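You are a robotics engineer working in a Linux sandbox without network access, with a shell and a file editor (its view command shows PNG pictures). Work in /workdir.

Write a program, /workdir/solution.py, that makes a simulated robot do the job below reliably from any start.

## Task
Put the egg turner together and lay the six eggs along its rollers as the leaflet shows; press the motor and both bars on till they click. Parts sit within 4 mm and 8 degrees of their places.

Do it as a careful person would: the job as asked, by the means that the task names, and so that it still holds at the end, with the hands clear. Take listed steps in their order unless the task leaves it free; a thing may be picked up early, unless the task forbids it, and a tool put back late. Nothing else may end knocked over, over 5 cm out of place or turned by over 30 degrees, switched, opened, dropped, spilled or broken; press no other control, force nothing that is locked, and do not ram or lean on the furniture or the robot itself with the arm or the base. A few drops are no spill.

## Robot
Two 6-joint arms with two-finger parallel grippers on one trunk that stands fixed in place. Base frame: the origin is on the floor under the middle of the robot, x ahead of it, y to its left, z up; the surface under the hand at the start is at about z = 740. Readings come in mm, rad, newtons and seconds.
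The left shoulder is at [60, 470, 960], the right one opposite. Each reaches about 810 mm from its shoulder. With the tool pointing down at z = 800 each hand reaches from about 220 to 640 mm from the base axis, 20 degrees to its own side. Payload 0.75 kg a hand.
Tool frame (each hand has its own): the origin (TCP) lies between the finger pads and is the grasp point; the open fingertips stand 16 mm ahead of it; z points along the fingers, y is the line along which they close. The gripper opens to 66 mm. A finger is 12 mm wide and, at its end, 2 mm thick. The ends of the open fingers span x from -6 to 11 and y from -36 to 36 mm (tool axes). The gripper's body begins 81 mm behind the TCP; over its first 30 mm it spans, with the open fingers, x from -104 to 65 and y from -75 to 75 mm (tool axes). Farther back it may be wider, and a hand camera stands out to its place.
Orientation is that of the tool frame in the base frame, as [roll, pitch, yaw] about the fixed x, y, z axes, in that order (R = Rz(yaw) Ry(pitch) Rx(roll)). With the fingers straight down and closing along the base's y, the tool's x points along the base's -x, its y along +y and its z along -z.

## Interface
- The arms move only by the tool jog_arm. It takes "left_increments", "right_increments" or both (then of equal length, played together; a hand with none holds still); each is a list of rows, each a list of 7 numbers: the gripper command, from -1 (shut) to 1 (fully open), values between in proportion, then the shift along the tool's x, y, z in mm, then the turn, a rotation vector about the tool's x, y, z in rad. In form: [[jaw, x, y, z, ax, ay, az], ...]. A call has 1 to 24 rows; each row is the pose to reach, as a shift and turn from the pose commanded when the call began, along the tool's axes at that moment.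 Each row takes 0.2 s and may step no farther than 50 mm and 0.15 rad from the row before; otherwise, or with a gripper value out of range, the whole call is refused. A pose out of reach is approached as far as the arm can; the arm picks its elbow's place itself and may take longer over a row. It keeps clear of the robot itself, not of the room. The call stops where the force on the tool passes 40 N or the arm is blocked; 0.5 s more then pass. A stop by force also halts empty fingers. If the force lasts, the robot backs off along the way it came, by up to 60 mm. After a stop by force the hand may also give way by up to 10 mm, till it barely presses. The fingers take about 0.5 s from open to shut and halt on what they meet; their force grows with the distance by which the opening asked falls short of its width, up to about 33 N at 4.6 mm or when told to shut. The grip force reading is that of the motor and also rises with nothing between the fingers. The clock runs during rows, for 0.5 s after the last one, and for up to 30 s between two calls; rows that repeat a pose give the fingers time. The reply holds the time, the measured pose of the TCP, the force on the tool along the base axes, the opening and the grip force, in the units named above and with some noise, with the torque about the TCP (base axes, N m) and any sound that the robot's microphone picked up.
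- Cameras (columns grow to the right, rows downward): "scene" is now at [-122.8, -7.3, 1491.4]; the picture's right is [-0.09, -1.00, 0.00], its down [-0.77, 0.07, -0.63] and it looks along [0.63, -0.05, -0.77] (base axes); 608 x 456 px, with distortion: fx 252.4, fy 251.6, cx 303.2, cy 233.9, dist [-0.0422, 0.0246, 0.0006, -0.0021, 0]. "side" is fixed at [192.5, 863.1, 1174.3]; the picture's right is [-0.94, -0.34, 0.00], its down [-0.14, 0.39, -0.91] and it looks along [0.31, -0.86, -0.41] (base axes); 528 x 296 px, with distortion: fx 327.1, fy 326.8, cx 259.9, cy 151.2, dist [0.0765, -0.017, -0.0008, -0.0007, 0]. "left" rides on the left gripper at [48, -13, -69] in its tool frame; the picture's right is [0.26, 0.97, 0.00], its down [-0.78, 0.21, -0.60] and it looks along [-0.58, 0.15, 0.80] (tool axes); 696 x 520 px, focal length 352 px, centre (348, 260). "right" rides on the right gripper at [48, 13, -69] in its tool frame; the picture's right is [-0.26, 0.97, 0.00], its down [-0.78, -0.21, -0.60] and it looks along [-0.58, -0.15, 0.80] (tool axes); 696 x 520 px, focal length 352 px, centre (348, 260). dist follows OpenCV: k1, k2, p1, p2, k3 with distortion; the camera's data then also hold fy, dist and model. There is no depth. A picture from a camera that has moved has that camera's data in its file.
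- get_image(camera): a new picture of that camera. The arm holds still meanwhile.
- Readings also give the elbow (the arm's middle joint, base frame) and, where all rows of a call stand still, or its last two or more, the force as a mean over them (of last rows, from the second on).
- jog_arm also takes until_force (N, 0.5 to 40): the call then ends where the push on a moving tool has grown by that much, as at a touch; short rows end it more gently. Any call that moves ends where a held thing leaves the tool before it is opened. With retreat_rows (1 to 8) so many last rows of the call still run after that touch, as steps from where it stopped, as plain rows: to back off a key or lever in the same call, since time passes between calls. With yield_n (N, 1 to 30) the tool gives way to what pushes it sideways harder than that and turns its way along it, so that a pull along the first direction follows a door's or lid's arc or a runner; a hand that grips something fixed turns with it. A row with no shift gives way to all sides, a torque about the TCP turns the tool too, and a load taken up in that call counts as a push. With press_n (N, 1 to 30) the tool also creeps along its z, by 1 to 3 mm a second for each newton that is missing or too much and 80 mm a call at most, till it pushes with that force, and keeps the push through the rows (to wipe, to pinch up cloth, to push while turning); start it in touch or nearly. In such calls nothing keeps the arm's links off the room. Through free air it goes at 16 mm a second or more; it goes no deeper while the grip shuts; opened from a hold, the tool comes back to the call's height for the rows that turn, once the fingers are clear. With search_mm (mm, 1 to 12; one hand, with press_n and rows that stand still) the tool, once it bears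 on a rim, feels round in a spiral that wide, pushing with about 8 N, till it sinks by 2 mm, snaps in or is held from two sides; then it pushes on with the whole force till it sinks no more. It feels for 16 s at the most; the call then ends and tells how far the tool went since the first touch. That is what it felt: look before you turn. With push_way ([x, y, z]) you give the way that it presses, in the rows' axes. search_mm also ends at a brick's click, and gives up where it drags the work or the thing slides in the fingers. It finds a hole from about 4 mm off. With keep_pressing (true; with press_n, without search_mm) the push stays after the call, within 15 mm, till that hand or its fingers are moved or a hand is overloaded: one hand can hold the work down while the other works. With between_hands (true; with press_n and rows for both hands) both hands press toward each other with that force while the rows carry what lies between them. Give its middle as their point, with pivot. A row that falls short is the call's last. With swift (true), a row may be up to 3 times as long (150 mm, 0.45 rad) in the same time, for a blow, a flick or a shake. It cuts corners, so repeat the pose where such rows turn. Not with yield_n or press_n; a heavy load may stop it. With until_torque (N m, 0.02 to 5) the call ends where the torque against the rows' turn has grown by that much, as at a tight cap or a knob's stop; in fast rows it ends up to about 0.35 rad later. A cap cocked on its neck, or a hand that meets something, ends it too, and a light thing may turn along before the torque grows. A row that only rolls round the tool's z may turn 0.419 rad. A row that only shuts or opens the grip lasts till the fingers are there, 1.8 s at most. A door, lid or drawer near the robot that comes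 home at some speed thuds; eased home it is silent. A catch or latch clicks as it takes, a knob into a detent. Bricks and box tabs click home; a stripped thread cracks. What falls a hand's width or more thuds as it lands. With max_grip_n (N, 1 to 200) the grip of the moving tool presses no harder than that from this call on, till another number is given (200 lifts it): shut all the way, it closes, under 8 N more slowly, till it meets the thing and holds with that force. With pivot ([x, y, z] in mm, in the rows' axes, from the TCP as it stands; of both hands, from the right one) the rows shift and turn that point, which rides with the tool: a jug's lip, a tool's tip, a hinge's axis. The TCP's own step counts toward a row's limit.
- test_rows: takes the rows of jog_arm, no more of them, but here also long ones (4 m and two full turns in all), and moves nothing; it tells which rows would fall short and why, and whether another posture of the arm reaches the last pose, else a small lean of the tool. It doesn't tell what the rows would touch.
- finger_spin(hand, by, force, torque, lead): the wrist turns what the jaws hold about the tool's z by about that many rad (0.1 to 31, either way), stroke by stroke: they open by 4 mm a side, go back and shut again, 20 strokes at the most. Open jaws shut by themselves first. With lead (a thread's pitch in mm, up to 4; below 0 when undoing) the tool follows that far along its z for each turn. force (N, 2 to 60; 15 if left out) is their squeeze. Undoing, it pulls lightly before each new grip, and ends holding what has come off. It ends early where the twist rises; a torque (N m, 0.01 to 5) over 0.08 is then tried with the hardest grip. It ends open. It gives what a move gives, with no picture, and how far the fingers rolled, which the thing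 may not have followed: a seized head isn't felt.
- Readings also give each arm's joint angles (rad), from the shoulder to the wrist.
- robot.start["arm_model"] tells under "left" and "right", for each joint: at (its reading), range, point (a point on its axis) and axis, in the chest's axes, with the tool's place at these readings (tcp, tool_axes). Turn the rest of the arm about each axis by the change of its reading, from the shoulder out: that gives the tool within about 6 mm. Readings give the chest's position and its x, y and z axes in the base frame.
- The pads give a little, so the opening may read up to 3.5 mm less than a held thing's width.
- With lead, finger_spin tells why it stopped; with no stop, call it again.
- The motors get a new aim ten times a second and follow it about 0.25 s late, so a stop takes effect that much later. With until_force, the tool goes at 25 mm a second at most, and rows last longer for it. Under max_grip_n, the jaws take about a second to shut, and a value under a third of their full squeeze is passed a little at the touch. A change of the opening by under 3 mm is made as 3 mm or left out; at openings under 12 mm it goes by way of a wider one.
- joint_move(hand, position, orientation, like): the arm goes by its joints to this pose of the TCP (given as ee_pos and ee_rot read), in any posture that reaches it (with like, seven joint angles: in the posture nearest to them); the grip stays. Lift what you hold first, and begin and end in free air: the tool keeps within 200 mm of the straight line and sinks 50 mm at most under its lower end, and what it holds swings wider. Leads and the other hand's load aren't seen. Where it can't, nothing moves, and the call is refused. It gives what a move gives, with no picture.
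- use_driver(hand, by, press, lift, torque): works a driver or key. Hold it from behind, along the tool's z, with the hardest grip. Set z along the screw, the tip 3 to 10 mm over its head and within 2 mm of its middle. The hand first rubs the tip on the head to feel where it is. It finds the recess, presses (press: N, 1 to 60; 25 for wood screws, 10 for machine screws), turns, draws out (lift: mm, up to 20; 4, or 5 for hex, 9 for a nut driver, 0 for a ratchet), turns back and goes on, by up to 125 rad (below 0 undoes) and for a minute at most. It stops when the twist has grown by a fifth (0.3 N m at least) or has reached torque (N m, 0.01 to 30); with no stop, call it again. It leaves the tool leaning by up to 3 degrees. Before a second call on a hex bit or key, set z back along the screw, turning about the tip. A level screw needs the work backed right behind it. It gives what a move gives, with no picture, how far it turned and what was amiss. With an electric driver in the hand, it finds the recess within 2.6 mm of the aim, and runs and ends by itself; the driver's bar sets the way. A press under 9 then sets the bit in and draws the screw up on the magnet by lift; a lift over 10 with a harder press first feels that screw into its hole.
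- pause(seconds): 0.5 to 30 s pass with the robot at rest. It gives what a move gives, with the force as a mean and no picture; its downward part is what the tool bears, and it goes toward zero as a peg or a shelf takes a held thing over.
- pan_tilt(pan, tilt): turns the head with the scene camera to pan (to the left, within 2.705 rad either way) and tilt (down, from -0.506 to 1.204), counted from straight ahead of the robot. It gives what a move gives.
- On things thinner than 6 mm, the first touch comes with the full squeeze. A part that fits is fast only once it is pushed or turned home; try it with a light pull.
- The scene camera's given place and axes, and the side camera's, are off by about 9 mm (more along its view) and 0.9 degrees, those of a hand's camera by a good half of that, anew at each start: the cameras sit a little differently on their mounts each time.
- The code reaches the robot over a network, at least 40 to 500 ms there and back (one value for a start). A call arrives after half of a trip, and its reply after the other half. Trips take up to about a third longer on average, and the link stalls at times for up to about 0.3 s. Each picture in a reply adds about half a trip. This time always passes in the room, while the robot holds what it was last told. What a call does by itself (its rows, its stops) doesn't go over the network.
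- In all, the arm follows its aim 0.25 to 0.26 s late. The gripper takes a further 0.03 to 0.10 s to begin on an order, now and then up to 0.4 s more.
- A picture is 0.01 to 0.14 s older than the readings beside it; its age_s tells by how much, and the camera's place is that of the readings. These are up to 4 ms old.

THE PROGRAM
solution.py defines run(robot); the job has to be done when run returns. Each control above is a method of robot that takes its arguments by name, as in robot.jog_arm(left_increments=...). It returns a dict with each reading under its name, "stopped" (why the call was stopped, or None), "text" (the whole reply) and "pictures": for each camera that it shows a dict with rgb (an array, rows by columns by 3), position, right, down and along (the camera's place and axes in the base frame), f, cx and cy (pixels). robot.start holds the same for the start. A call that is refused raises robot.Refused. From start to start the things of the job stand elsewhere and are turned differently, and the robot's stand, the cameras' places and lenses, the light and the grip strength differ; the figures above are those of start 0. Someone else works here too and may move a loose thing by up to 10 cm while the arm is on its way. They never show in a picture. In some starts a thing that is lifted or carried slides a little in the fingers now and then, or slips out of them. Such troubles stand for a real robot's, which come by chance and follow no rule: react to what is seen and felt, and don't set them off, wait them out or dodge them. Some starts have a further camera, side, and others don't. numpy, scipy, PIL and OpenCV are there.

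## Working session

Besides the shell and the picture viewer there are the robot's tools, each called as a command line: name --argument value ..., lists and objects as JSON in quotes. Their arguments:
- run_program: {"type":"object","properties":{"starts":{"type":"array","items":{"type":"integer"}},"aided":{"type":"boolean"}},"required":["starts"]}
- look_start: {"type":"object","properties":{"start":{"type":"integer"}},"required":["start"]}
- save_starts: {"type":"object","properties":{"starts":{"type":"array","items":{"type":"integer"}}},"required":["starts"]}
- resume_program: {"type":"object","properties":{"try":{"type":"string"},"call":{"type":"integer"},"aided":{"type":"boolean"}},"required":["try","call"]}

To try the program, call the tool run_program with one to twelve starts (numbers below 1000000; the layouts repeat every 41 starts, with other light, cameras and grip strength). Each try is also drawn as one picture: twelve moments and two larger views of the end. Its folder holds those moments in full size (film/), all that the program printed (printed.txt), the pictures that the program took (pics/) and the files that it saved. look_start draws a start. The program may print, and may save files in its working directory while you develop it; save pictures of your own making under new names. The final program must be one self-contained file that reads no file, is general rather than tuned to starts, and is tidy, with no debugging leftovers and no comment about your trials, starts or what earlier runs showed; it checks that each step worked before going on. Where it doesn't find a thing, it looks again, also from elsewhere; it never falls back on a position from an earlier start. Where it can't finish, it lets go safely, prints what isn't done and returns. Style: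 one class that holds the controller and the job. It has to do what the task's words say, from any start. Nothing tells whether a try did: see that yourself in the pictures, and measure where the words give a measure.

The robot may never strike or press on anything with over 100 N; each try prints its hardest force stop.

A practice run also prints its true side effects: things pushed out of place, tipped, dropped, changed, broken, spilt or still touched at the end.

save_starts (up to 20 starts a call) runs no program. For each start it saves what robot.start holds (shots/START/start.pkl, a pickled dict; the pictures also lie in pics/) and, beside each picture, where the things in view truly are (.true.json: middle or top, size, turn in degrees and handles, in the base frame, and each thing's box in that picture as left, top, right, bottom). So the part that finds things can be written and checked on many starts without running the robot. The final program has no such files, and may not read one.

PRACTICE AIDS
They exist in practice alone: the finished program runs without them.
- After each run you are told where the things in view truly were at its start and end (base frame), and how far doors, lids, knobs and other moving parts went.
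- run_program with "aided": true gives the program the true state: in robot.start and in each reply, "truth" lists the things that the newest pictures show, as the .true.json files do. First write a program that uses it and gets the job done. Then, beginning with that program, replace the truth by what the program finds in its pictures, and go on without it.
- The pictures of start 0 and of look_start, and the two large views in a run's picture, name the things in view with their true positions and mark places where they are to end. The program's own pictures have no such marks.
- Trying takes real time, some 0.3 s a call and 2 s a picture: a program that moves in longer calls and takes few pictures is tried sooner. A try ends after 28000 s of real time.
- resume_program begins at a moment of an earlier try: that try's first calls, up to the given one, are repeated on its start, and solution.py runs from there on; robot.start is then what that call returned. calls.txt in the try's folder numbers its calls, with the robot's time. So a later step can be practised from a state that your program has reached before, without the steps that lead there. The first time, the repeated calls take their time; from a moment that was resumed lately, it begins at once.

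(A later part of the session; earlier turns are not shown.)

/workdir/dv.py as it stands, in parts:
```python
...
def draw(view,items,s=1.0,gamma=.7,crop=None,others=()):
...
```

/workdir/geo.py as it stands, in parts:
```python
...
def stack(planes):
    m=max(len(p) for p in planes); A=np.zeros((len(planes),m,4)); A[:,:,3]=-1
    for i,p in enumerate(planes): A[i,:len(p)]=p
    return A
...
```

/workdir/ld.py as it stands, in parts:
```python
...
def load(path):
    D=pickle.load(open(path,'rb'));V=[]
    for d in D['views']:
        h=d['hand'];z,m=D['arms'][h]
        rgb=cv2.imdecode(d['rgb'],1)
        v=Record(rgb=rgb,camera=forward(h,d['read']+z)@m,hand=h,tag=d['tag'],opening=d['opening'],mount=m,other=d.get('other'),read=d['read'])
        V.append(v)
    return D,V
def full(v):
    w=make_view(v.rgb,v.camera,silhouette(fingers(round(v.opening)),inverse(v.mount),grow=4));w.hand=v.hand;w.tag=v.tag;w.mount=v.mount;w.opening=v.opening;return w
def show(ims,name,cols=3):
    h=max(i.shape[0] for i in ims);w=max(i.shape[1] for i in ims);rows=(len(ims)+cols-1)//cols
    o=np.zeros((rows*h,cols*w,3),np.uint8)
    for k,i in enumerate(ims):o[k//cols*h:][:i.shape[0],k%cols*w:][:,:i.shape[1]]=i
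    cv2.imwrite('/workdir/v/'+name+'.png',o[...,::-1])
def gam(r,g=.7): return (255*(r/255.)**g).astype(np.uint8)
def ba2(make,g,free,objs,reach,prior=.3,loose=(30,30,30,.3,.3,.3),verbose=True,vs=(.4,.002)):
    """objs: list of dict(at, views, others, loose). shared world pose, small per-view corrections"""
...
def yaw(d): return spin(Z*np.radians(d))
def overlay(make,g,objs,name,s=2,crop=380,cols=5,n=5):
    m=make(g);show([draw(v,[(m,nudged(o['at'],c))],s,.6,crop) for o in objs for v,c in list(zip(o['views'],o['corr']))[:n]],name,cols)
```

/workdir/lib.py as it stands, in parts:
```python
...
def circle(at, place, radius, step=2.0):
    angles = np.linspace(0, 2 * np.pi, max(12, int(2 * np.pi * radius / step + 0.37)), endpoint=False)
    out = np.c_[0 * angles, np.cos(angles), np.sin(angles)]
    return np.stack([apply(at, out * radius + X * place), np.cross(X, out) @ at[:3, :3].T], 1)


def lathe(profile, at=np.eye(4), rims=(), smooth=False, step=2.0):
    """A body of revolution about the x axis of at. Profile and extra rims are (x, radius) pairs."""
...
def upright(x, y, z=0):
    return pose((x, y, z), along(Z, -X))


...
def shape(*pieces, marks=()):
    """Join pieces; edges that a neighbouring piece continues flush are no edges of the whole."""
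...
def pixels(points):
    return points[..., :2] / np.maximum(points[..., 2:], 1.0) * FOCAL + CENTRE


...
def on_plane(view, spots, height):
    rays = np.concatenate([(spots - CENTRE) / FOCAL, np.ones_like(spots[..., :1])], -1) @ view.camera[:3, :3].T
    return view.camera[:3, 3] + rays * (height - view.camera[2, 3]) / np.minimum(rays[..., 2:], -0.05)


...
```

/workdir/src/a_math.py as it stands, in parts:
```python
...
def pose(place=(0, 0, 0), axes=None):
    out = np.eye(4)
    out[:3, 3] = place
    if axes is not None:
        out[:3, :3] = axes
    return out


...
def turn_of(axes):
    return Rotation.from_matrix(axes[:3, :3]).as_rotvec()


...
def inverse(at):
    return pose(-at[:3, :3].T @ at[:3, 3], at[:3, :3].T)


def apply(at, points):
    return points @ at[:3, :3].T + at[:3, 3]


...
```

View /workdir/v/a.png

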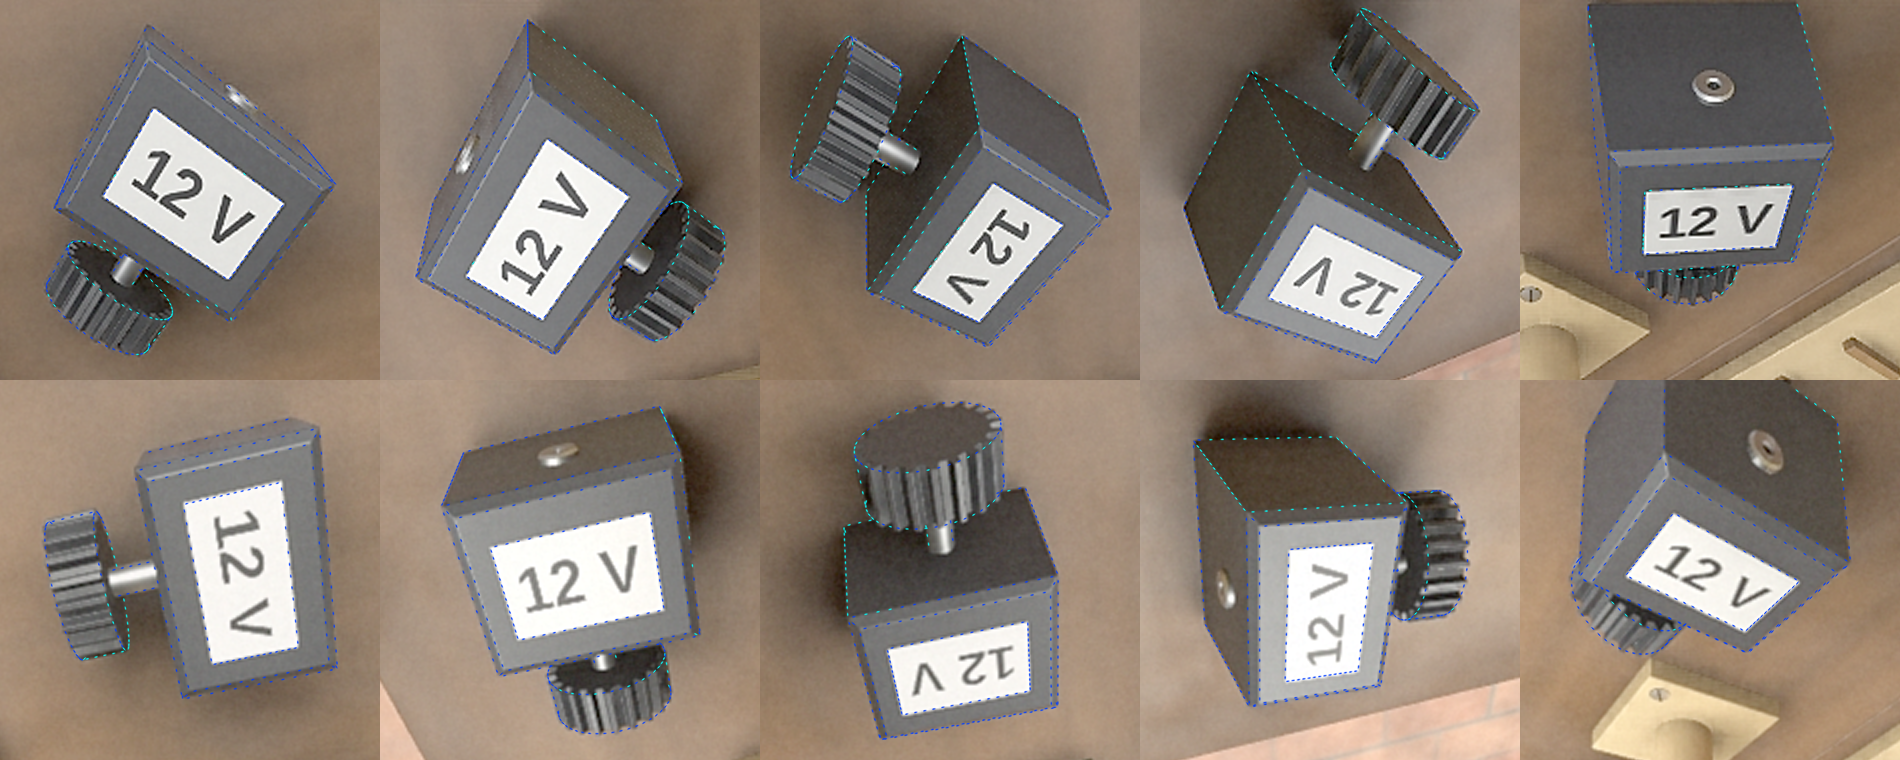

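```bash
cd /workdir
cat > pm2.py <<'E'
from ld import *
D,V=load('runs/010_start2/data.pkl');D2,V2=load('runs/010_start15/data.pkl')
def vs(V,*t): return [full(v) for v in V if v.tag in t]
OFF={2:np.array([4.5,0,0]),15:np.array([-6.5,0,0])}
def roller(g):
    t=g['t'];P=[lathe([(-90,g['ra']),(g['f0']-t,g['ra'])]),lathe([(g['f2']+t,g['ra']),(g['e'],g['ra'])]),lathe([(g['f0'],g['rb']),(g['f2'],g['rb'])],smooth=True,rims=[(g['f0']+t,g['rb']+.3),(g['f1']+t,g['rb']+.3),(g['f1']-t,g['rb']+.3),(g['f2']-t,g['rb']+.3)]),lathe([(g['g0'],g['rg']),(g['g1'],g['rg'])])]
    return shape(*P,*[lathe([(g[f]-t,g['rf']),(g[f]+t,g['rf'])]) for f in('f0','f1','f2')])
g=dict(t=1.5,ra=3.5,f0=-72.7,f1=-7,f2=58.5,e=90,rb=14,g0=72,g1=82,rg=14,rf=18)
objs=[]
W=vs(V,'rack','grack','egg roller')
objs.append(dict(at=pose(np.array([488,473,758])+OFF[2],yaw(152)),views=W[:1]+W[2:4]+W[5:6]+W[7:9]))
for y in (298,251): objs.append(dict(at=pose(np.array([443,y,768])+OFF[2]),views=W[:5]))
W=vs(V2,'egg roller','rack')
for y in (198,151): objs.append(dict(at=pose(np.array([443,y,768])+OFF[15]),views=W[:5]))
for r in(12,8): g=ba2(roller,g,[],objs,r)
for r in(6,4,3,3,3): g=ba2(roller,g,list(g),objs,r)
for o in objs:print(o['at'][:3,3],o['at'][:3,0],np.abs(o['corr']).max(0)*[1,1,1,57,57,57])
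overlay(roller,g,objs[:2]+objs[3:4],'a',1.6,600,3,3)
def idler(g): return shape(lathe([(-g['l'],g['r']),(g['l'],g['r'])]),lathe([(-g['t'],g['R']),(g['t'],g['R'])]))
g=dict(l=13.5,r=3.5,t=5,R=13.2)
objs=[dict(at=pose(np.array([624,87,753])+OFF[2],yaw(-116+90)),views=vs(V,'idler gear')),dict(at=pose(np.array([617,-112,753])+OFF[15],yaw(93+90)),views=vs(V2,'idler gear'))]
for r in(12,8): g=ba2(idler,g,[],objs,r)
for r in(4,3,3,3): g=ba2(idler,g,list(g),objs,r)
for o in objs:print(o['at'][:3,3],o['at'][:3,0],np.abs(o['corr']).max(0)*[1,1,1,57,57,57])
overlay(idler,g,objs,'b',3.5,300)
def egg(g):
    a=np.linspace(0,np.pi,25);x=-np.cos(a)
    return shape(lathe(np.c_[x*g['l'],np.sin(a)*g['r']*(1-g['k']*x+g['m']*x*x)+1e-3],smooth=True,step=4))
g=dict(l=26.6,r=19.6,k=.13,m=0)
objs=[]
for V_,c,s in((V,(375,-399,760),2),(V2,(366,-544,760),15)):
    W=vs(V_,'pullet egg');c=[fit(egg(g),pose(np.array(c)+OFF[s],yaw(a)),W[0],(4,4,1,.01,.1,.1)) for a in range(0,360,20)]
    objs.append(dict(at=max(c,key=lambda r:r.score).at,views=W))
for r in(12,8): g=ba2(egg,g,[],objs,r)
for r in(4,3,3,3): g=ba2(egg,g,list(g),objs,r,prior=.01)
for o in objs:print(o['at'][:3,3],o['at'][:3,0],np.abs(o['corr']).max(0)*[1,1,1,57,57,57])
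def bar(g): return shape(box((-g['w'],g['w']),(-g['l'],g['l']),(0,g['h'])),marks=[circle(upright(0,s*g['p']),g['h'],g['r']) for s in(-1,1)])
g=dict(w=15,l=132,h=15,p=122.2,r=4.3)
objs=[dict(at=pose(np.array([294,11,740])+OFF[2],yaw(-1)),views=vs(V,'wide gear bar')),dict(at=pose(np.array([279,-102,740])+OFF[15],yaw(3)),views=vs(V2,'wide gear bar'))]
for r in(12,8): g=ba2(bar,g,[],objs,r)
for r in(4,3,3,3): g=ba2(bar,g,list(g),objs,r)
for o in objs:print(o['at'][:3,3],o['at'][:3,0],np.abs(o['corr']).max(0)*[1,1,1,57,57,57])
g=dict(w=8,l=113,h=15,p=105.2,r=4.3);objs=[]
for V_ in(V,V2):
    W=vs(V_,'blue');v=W[0];r=v.rgb.astype(float);m=(r[...,2]>r[...,0]*1.6)&(r[...,2]>60)
    P=on_plane(v,np.argwhere(m)[:,::-1].astype(float),752)[:,:2];P=P[np.linalg.norm(P-np.median(P,0),axis=1)<150];(cx,cy),(a,b),an=cv2.minAreaRect(P.astype(np.float32));print(cx,cy,a,b,an)
    objs.append(dict(at=pose((cx,cy,740),yaw(an if a<b else an-90)),views=W))
for r in(12,8): g=ba2(bar,g,[],objs,r)
for r in(6,4,3,3,3): g=ba2(bar,g,list(g),objs,r)
for o in objs:print(o['at'][:3,3],o['at'][:3,0],np.abs(o['corr']).max(0)*[1,1,1,57,57,57])
E
python pm2.py
```

```text
12 0.544 {}
8 0.73 {}
6 0.813 {'t': 1.39, 'ra': 3.93, 'f0': -73.45, 'f1': -7.9, 'f2': 57.9, 'e': 90.24, 'rb': 14.12, 'g0': 70.66, 'g1': 82.19, 'rg': 14.12, 'rf': 17.94}
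4 0.845 {'t': 1.44, 'ra': 3.93, 'f0': -73.57, 'f1': -8.01, 'f2': 57.69, 'e': 90.46, 'rb': 14.12, 'g0': 70.44, 'g1': 81.77, 'rg': 14.86, 'rf': 18.0}
3 0.849 {'t': 1.46, 'ra': 3.97, 'f0': -73.6, 'f1': -8.02, 'f2': 57.69, 'e': 90.47, 'rb': 14.12, 'g0': 70.61, 'g1': 81.7, 'rg': 15.06, 'rf': 18.0}
3 0.85 {'t': 1.46, 'ra': 3.97, 'f0': -73.64, 'f1': -8.08, 'f2': 57.62, 'e': 90.4, 'rb': 14.12, 'g0': 70.54, 'g1': 81.64, 'rg': 15.03, 'rf': 17.99}
3 0.851 {'t': 1.46, 'ra': 3.97, 'f0': -73.64, 'f1': -8.07, 'f2': 57.62, 'e': 90.41, 'rb': 14.12, 'g0': 70.56, 'g1': 81.66, 'rg': 15.03, 'rf': 17.99}
[489.43 474.15 759.07] [-0.89  0.46  0.  ] [0.33 0.1  0.1  0.   0.   0.02]
[445.27 297.87 769.06] [1. 0. 0.] [0.25 0.3  0.26 0.   0.02 0.02]
[445.52 250.41 769.01] [1. 0. 0.] [0.27 0.27 0.4  0.   0.02 0.05]
[435.02 199.62 769.  ] [1.   0.01 0.  ] [0.4  0.87 0.42 0.   0.02 0.03]
[435.45 152.23 768.98] [1.   0.01 0.  ] [0.51 0.63 0.59 0.   0.02 0.02]
12 0.596 {}
8 0.636 {}
4 0.766 {'l': 13.19, 'r': 3.66, 't': 5.53, 'R': 14.14}
3 0.862 {'l': 13.22, 'r': 3.79, 't': 5.41, 'R': 14.71}
3 0.866 {'l': 13.25, 'r': 3.79, 't': 5.39, 'R': 14.76}
3 0.869 {'l': 13.26, 'r': 3.79, 't': 5.39, 'R': 14.76}
[629.01  86.25 754.57] [ 0.89 -0.45  0.03] [0.2  0.24 0.28 0.01 0.01 0.01]
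[ 612.18 -111.43  753.65] [-1.   -0.05 -0.02] [0.26 0.26 0.13 0.   0.01 0.01]
12 0.927 {}
8 0.969 {}
4 0.997 {'l': 26.49, 'r': 19.79, 'k': 0.16, 'm': 0.04}
3 0.997 {'l': 26.49, 'r': 19.79, 'k': 0.16, 'm': 0.04}
3 0.997 {'l': 26.51, 'r': 19.8, 'k': 0.16, 'm': 0.04}
3 0.997 {'l': 26.51, 'r': 19.8, 'k': 0.16, 'm': 0.04}
[ 380.12 -399.91  760.51] [-0.99  0.13  0.01] [0.32 0.14 0.14 0.   0.   0.  ]
[ 358.6  -543.71  761.43] [-0.87 -0.49  0.02] [0.16 0.24 0.07 0.   0.   0.  ]
12 0.869 {}
8 0.994 {}
4 0.998 {'w': 14.98, 'l': 132.24, 'h': 14.28, 'p': 122.44, 'r': 4.17}
3 0.999 {'w': 15.0, 'l': 132.25, 'h': 14.19, 'p': 122.47, 'r': 4.17}
3 0.999 {'w': 15.0, 'l': 132.26, 'h': 14.18, 'p': 122.47, 'r': 4.17}
3 0.999 {'w': 15.0, 'l': 132.26, 'h': 14.18, 'p': 122.47, 'r': 4.17}
[299.22   9.84 741.52] [ 1.   -0.02  0.01] [0.17 0.08 0.09 0.02 0.02 0.05]
[273.34 -99.55 742.91] [1.   0.05 0.02] [0.19 0.23 0.22 0.04 0.02 0.04]
298.6001281738281 291.1757507324219 229.70655822753906 20.59877586364746 83.6059341430664
290.8760070800781 216.63381958007812 20.88612937927246 229.30377197265625 7.448134899139404
12 0.773 {}
8 0.955 {}
6 0.983 {'w': 8.21, 'l': 113.12, 'h': 14.0, 'p': 105.14, 'r': 3.92}
4 0.986 {'w': 8.22, 'l': 113.12, 'h': 13.96, 'p': 105.12, 'r': 3.91}
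3 0.985 {'w': 8.22, 'l': 113.12, 'h': 13.96, 'p': 105.11, 'r': 3.91}
3 0.984 {'w': 8.22, 'l': 113.12, 'h': 13.96, 'p': 105.11, 'r': 3.91}
3 0.984 {'w': 8.22, 'l': 113.12, 'h': 13.96, 'p': 105.11, 'r': 3.91}
[299.25 291.06 741.46] [ 0.99 -0.11  0.  ] [0.29 0.22 0.04 0.02 0.04 0.04]
[291.13 216.08 741.62] [0.99 0.13 0.01] [0.22 0.72 0.16 0.04 0.02 0.04]
```

View /workdir/v/a.png

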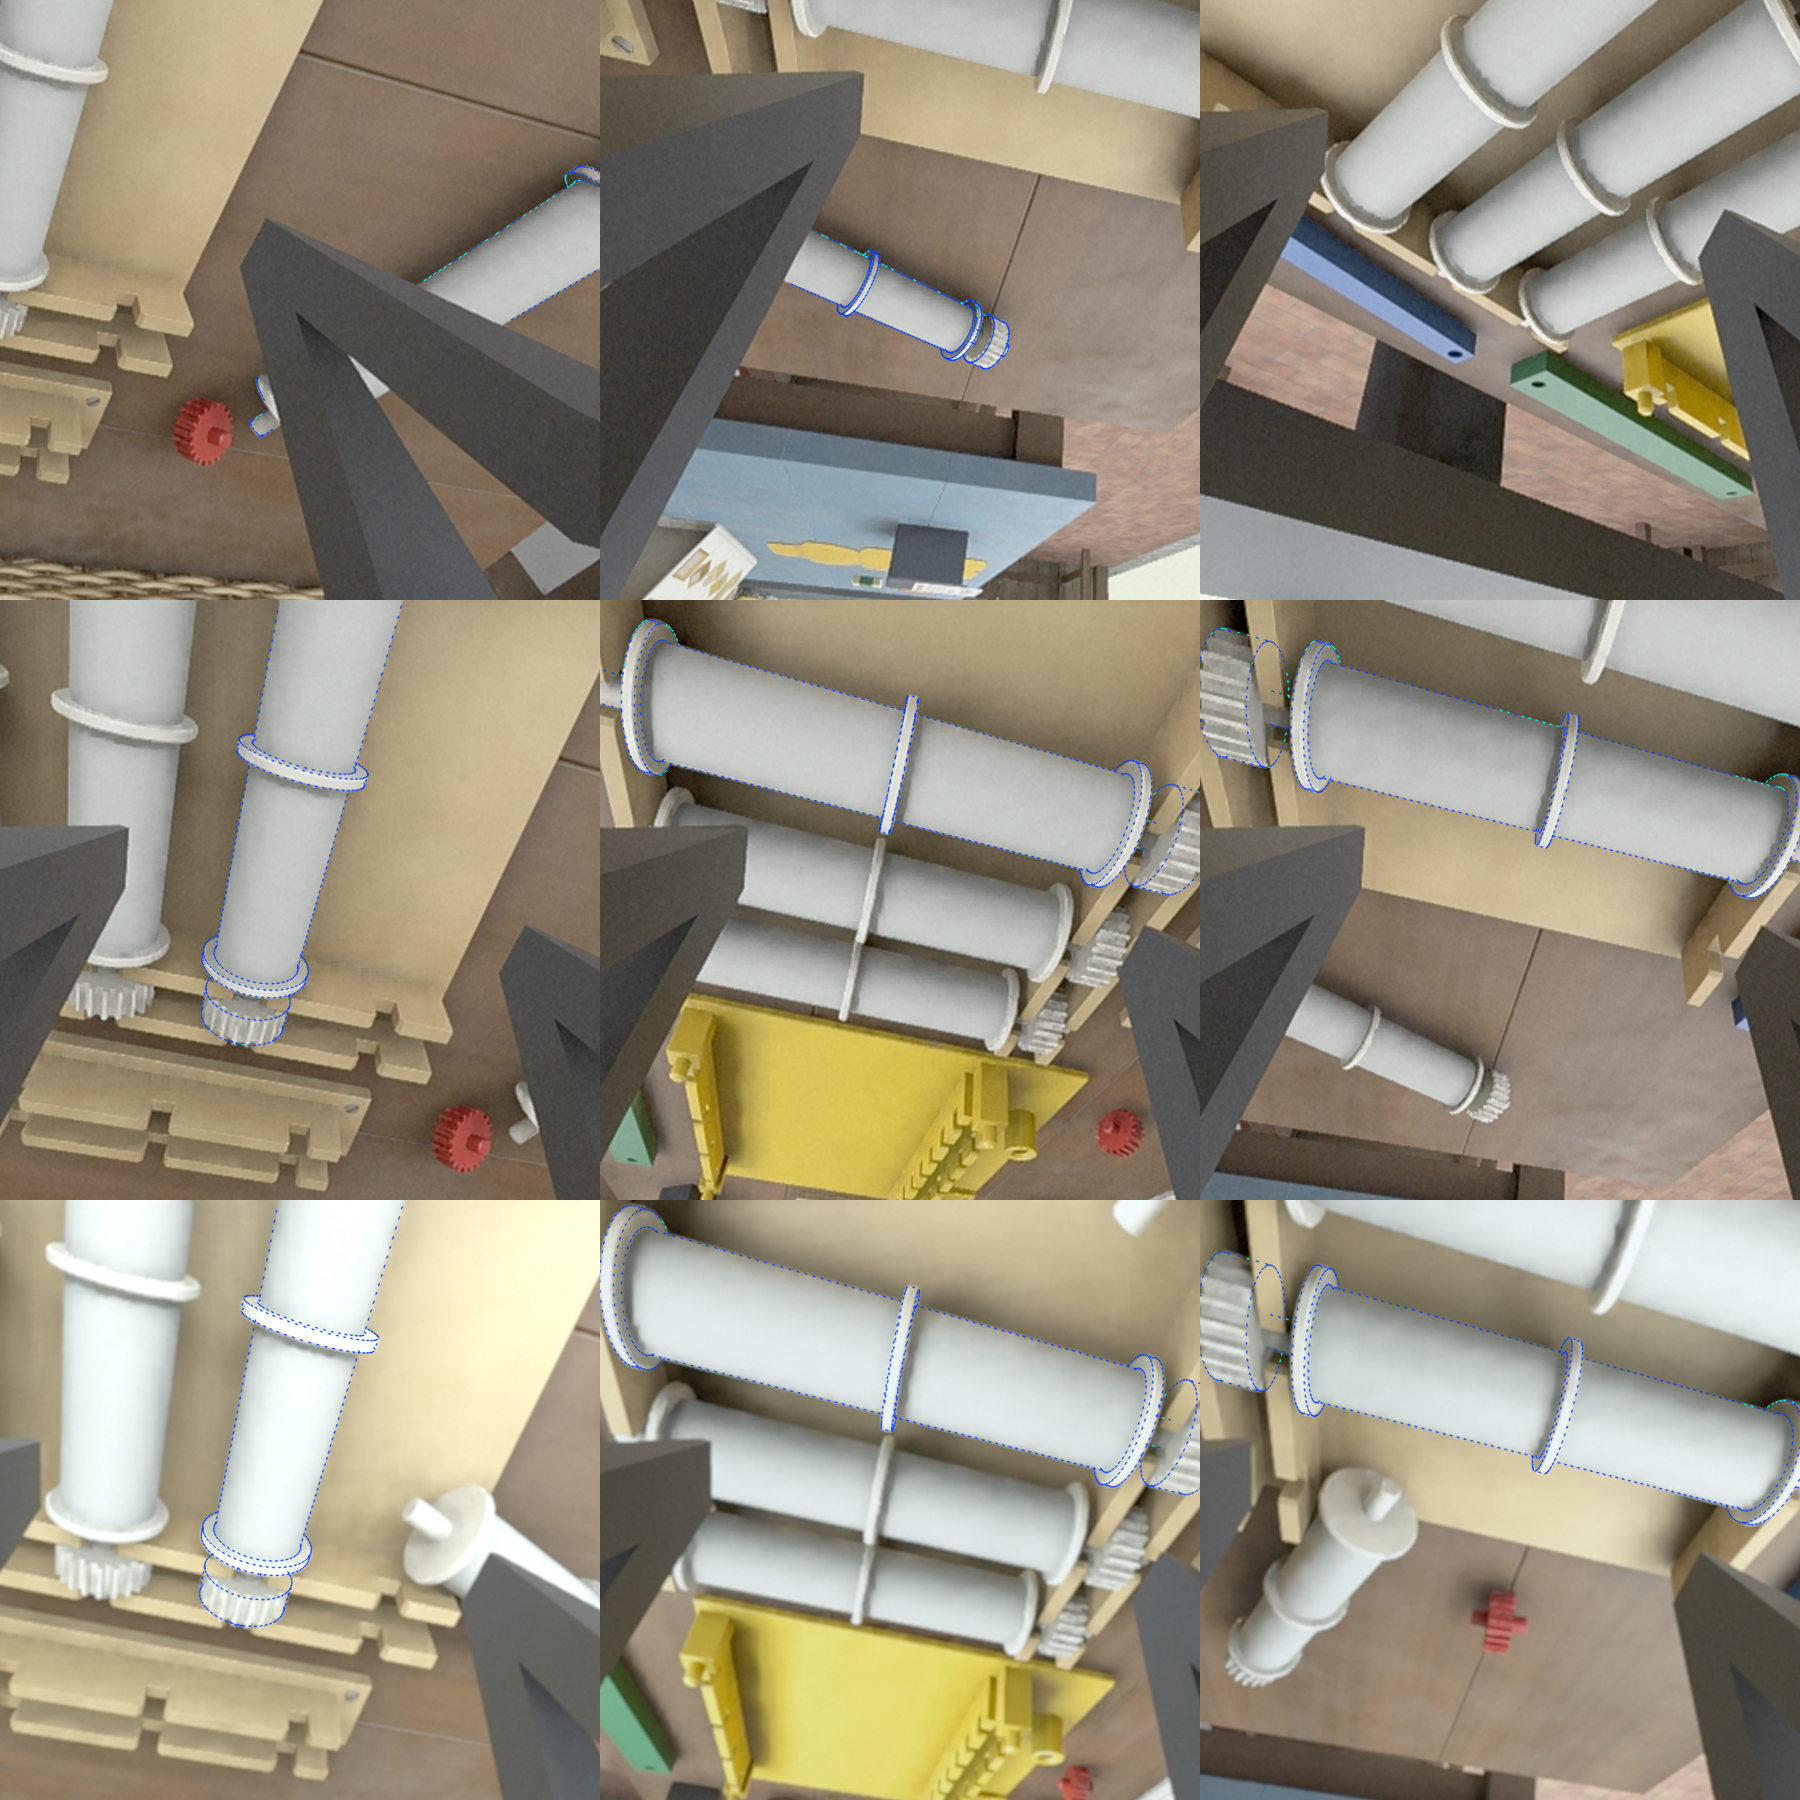

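```bash
cd /workdir
cat > or2.py <<'E'
from ld import *
D,V=load('runs/010_start2/data.pkl')
def ortho(v,z,x0,x1,y0,y1,s=2.5):
    xs,ys=np.meshgrid(np.arange(x1,x0,-1/s),np.arange(y1,y0,-1/s),indexing='ij')
    u=pixels(apply(inverse(v.camera),np.stack([xs,ys,0*xs+z],-1))).astype(np.float32)
    im=gam(cv2.remap(v.rgb,u,None,cv2.INTER_CUBIC),.6)
    for x in range(x0-x0%20+20,x1,20): r=int((x1-x)*s);im[r,::6]=(0,255,255);cv2.putText(im,str(x),(0,r),0,.4,(255,255,255))
    for y in range(y0-y0%20+20,y1,20): c=int((y1-y)*s);im[::6,c]=(0,255,255);cv2.putText(im,str(y),(c-12,10),0,.4,(255,255,255))
    return im
S=[v for v in V if v.tag=='survey']
show([ortho(S[2],749,330,630,150,400),ortho(S[2],777,330,630,150,400),ortho(S[7],749,330,630,-400,-150)],'a',3)
print(D['frame'][:3,3])
E
python or2.py
```

```text
[470.42  -0.54 740.  ]
```

View /workdir/v/a.png

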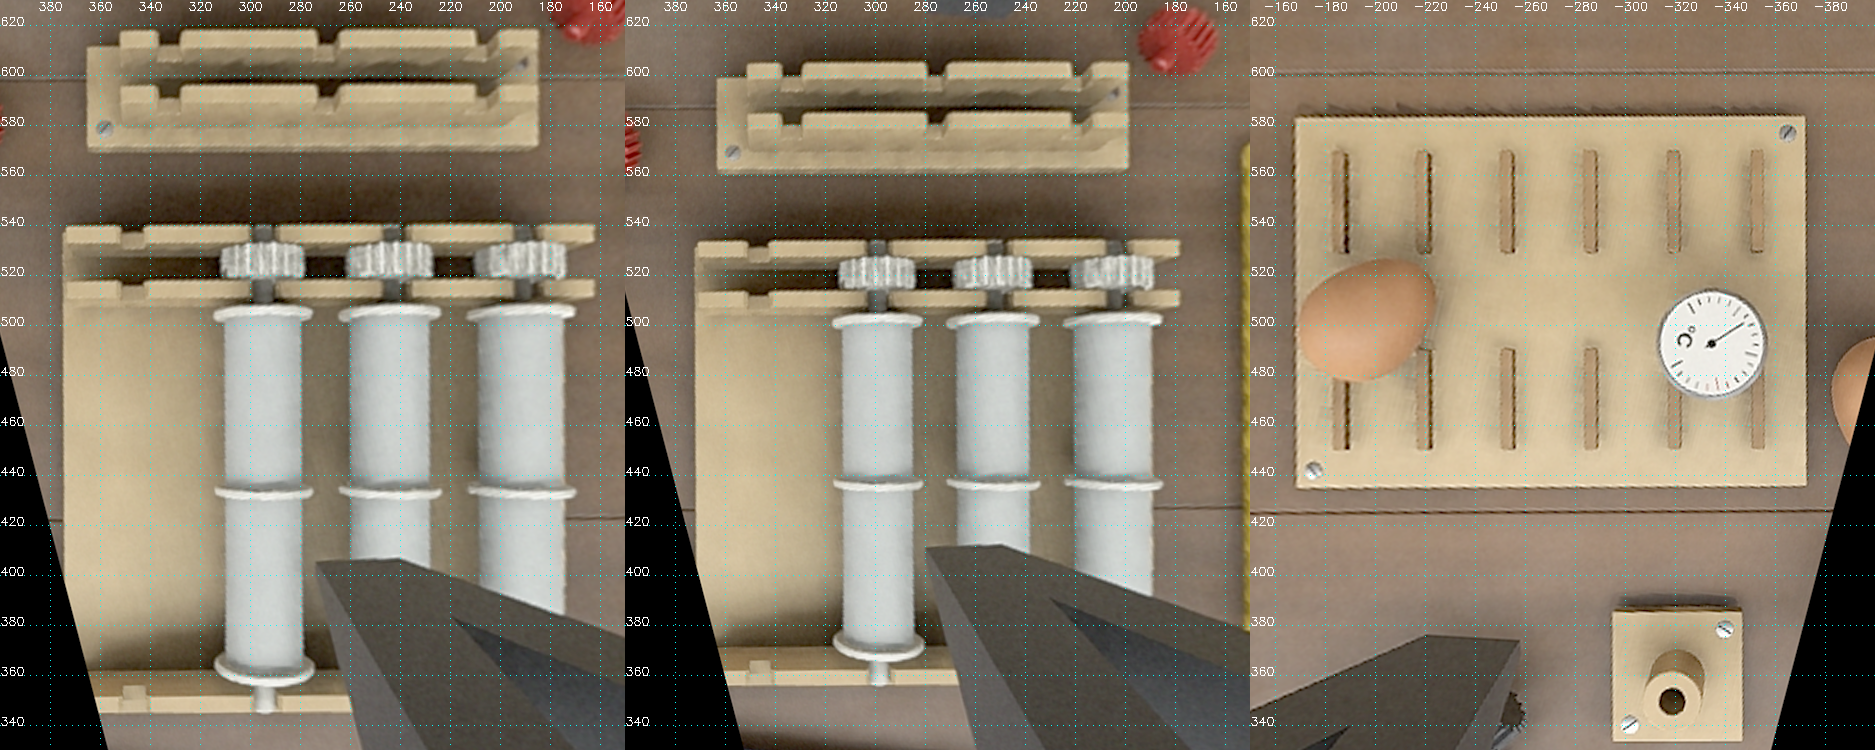

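```bash
cd /workdir && cat > pm3.py <<'E'
from ld import *
D,V=load('runs/010_start2/data.pkl');D2,V2=load('runs/010_start15/data.pkl')
def vs(V,*t): return [full(v) for v in V if v.tag in t]
def wall(xs,end,slots,fl,top):
    cuts=[-end,*(y+s for y in slots for s in(-4.5,4.5)),end]
    return [box(xs,(-end,end),(fl,top-12))]+[box(xs,cuts[k:k+2],(top-12,top)) for k in range(0,len(cuts),2)]
def rack(g):
    S=(-72,-24,24,72)
    return shape(box((g['x0'],g['x1']),(-g['w'],g['w']),(0,g['fl'])),*[p for x in(-85.5,g['a'],g['b']) for p in wall((x-3,x+3),g['e'],S,g['fl'],g['top'])])
g=dict(x0=-102,x1=94,w=97.5,fl=8,a=66,b=86,e=96.5,top=36)
objs=[dict(at=pose((445.5,274.5,741)),views=vs(V,'rack','grack')),dict(at=pose((435.3,176,741)),views=vs(V2,'rack','grack'))]
for r in(10,8): g=ba2(rack,g,['x0','x1'],objs,r)
for r in(8,6,4,3,3): g=ba2(rack,g,list(g),objs,r)
for o in objs:print(o['at'][:3,3],turn_of(o['at'])*57)
m=rack(g);ims=[draw(v,[(m,objs[0]['at'])],1,.6) for v in objs[0]['views'][:3]]
def grack(g): return shape(box((-g['x'],g['x']),(-g['w'],g['w']),(0,g['fl'])),*[p for x in(-10,10) for p in wall((x-3,x+3),g['e'],(-g['s'],0,g['s']),g['fl'],g['top'])])
g=dict(x=21,w=90,fl=8,e=76,s=58,top=36)
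objs=[dict(at=pose((591.5,274.5,741)),views=vs(V,'grack')),dict(at=pose((581.3,176,741)),views=vs(V2,'grack'))]
for r in(8,6,4,3,3): g=ba2(grack,g,list(g),objs,r)
for o in objs:print(o['at'][:3,3],turn_of(o['at'])*57)
def board(g): return shape(box((-g['x'],g['x']),(-g['w'],g['w']),(0,g['fl'])),*[box((sx*g['x0'],sx*g['x1']),(y-g['t'],y+g['t']),(g['fl'],g['top'])) for sx in(-1,1) for c in(-1,0,1) for y in(c*g['p']-g['d'],c*g['p']+g['d'])])
g=dict(x=74,w=102,fl=8,x0=20,x1=60,t=2,top=12,p=66,d=16.5)
objs=[dict(at=pose((509.5,-270,741)),views=vs(V,'board')),dict(at=pose((498.5,-369,741)),views=vs(V2,'board'))]
for r in(10,8,6,4,3,3): g=ba2(board,g,list(g),objs,r)
for o in objs:print(o['at'][:3,3],turn_of(o['at'])*57)
m=board(g);ims+=[draw(v,[(m,objs[0]['at'])],1,.6) for v in objs[0]['views'][:2]]
def stand(g): return shape(box((-g['x'],g['x']),(-g['w'],g['w']),(0,g['fl'])),lathe([(g['fl'],g['r']),(g['top'],g['r'])],upright(0,0),rims=[(g['top'],g['ri'])]))
g=dict(x=26,w=26,fl=8,r=10,top=34,ri=5)
objs=[dict(at=pose((360,-320.5,741)),views=vs(V,'stand')),dict(at=pose((349,-419.5,741)),views=vs(V2,'stand'))]
for r in(10,8,6,4,3,3): g=ba2(stand,g,list(g),objs,r)
for o in objs:print(o['at'][:3,3],turn_of(o['at'])*57)
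m=stand(g);ims+=[draw(v,[(m,objs[0]['at'])],1,.6) for v in objs[0]['views'][:1]]
show([i[:380] for i in ims],'a',3)
E
python pm3.py
```

```text
10 0.668 {'x0': -100.41, 'x1': 92.9}
8 0.682 {'x0': -99.81, 'x1': 92.9}
8 0.706 {'x0': -99.97, 'x1': 93.42, 'w': 99.44, 'fl': 8.24, 'a': 66.64, 'b': 86.65, 'e': 96.08, 'top': 36.51}
6 0.738 {'x0': -99.86, 'x1': 93.2, 'w': 100.04, 'fl': 8.69, 'a': 66.34, 'b': 86.41, 'e': 96.25, 'top': 36.66}
4 0.747 {'x0': -99.69, 'x1': 93.08, 'w': 100.12, 'fl': 8.94, 'a': 66.13, 'b': 86.26, 'e': 96.25, 'top': 36.67}
3 0.747 {'x0': -99.65, 'x1': 93.02, 'w': 100.14, 'fl': 9.03, 'a': 66.07, 'b': 86.21, 'e': 96.25, 'top': 36.72}
3 0.747 {'x0': -99.64, 'x1': 93.01, 'w': 100.15, 'fl': 9.03, 'a': 66.07, 'b': 86.21, 'e': 96.25, 'top': 36.73}
[445.33 274.83 740.22] [ 0.11 -0.03  0.23]
[435.36 175.9  740.01] [ 0.19 -0.04  0.42]
8 0.863 {'x': 20.19, 'w': 90.16, 'fl': 6.96, 'e': 76.15, 's': 58.04, 'top': 34.85}
6 0.902 {'x': 20.13, 'w': 90.26, 'fl': 7.02, 'e': 76.12, 's': 57.96, 'top': 35.0}
4 0.908 {'x': 20.21, 'w': 90.19, 'fl': 6.97, 'e': 76.09, 's': 57.92, 'top': 34.83}
3 0.909 {'x': 20.24, 'w': 90.16, 'fl': 6.95, 'e': 76.08, 's': 57.91, 'top': 34.78}
3 0.909 {'x': 20.25, 'w': 90.15, 'fl': 6.94, 'e': 76.08, 's': 57.91, 'top': 34.77}
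[592.72 275.74 742.78] [ 0.07 -0.17  0.19]
[582.88 176.83 743.02] [ 0.1  -0.21  0.42]
10 0.639 {'x': 74.59, 'w': 101.44, 'fl': 5.96, 'x0': 19.07, 'x1': 59.42, 't': 2.05, 'top': 6.81, 'p': 65.95, 'd': 16.6}
8 0.68 {'x': 74.24, 'w': 101.16, 'fl': 7.32, 'x0': 18.92, 'x1': 59.53, 't': 2.55, 'top': 8.05, 'p': 65.93, 'd': 16.6}
6 0.765 {'x': 73.92, 'w': 101.13, 'fl': 7.75, 'x0': 18.93, 'x1': 59.34, 't': 2.93, 'top': 9.36, 'p': 66.26, 'd': 16.6}
4 0.919 {'x': 74.03, 'w': 101.89, 'fl': 7.1, 'x0': 19.16, 'x1': 59.0, 't': 2.51, 'top': 11.46, 'p': 66.29, 'd': 16.55}
3 0.929 {'x': 74.06, 'w': 101.97, 'fl': 7.16, 'x0': 19.17, 'x1': 58.95, 't': 2.46, 'top': 11.75, 'p': 66.27, 'd': 16.55}
3 0.931 {'x': 74.06, 'w': 101.96, 'fl': 7.18, 'x0': 19.16, 'x1': 58.96, 't': 2.45, 'top': 11.77, 'p': 66.27, 'd': 16.55}
[ 509.78 -270.6   741.94] [0.07 0.01 0.21]
[ 498.86 -369.5   741.38] [-0.25  0.26  0.36]
10 0.863 {'x': 26.34, 'w': 26.05, 'fl': 6.83, 'r': 10.9, 'top': 33.01, 'ri': 4.74}
8 0.952 {'x': 26.16, 'w': 26.0, 'fl': 7.17, 'r': 10.89, 'top': 33.33, 'ri': 4.85}
6 0.957 {'x': 26.06, 'w': 25.99, 'fl': 7.21, 'r': 10.89, 'top': 33.34, 'ri': 4.88}
4 0.956 {'x': 26.04, 'w': 25.98, 'fl': 7.2, 'r': 10.92, 'top': 33.29, 'ri': 4.89}
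3 0.954 {'x': 26.03, 'w': 25.99, 'fl': 7.21, 'r': 10.93, 'top': 33.29, 'ri': 4.89}
3 0.956 {'x': 26.03, 'w': 25.99, 'fl': 7.21, 'r': 10.94, 'top': 33.29, 'ri': 4.89}
[ 359.74 -320.55  741.04] [ 0.03 -0.24  0.24]
[ 348.47 -419.    740.88] [-0.26 -0.13  0.46]
```

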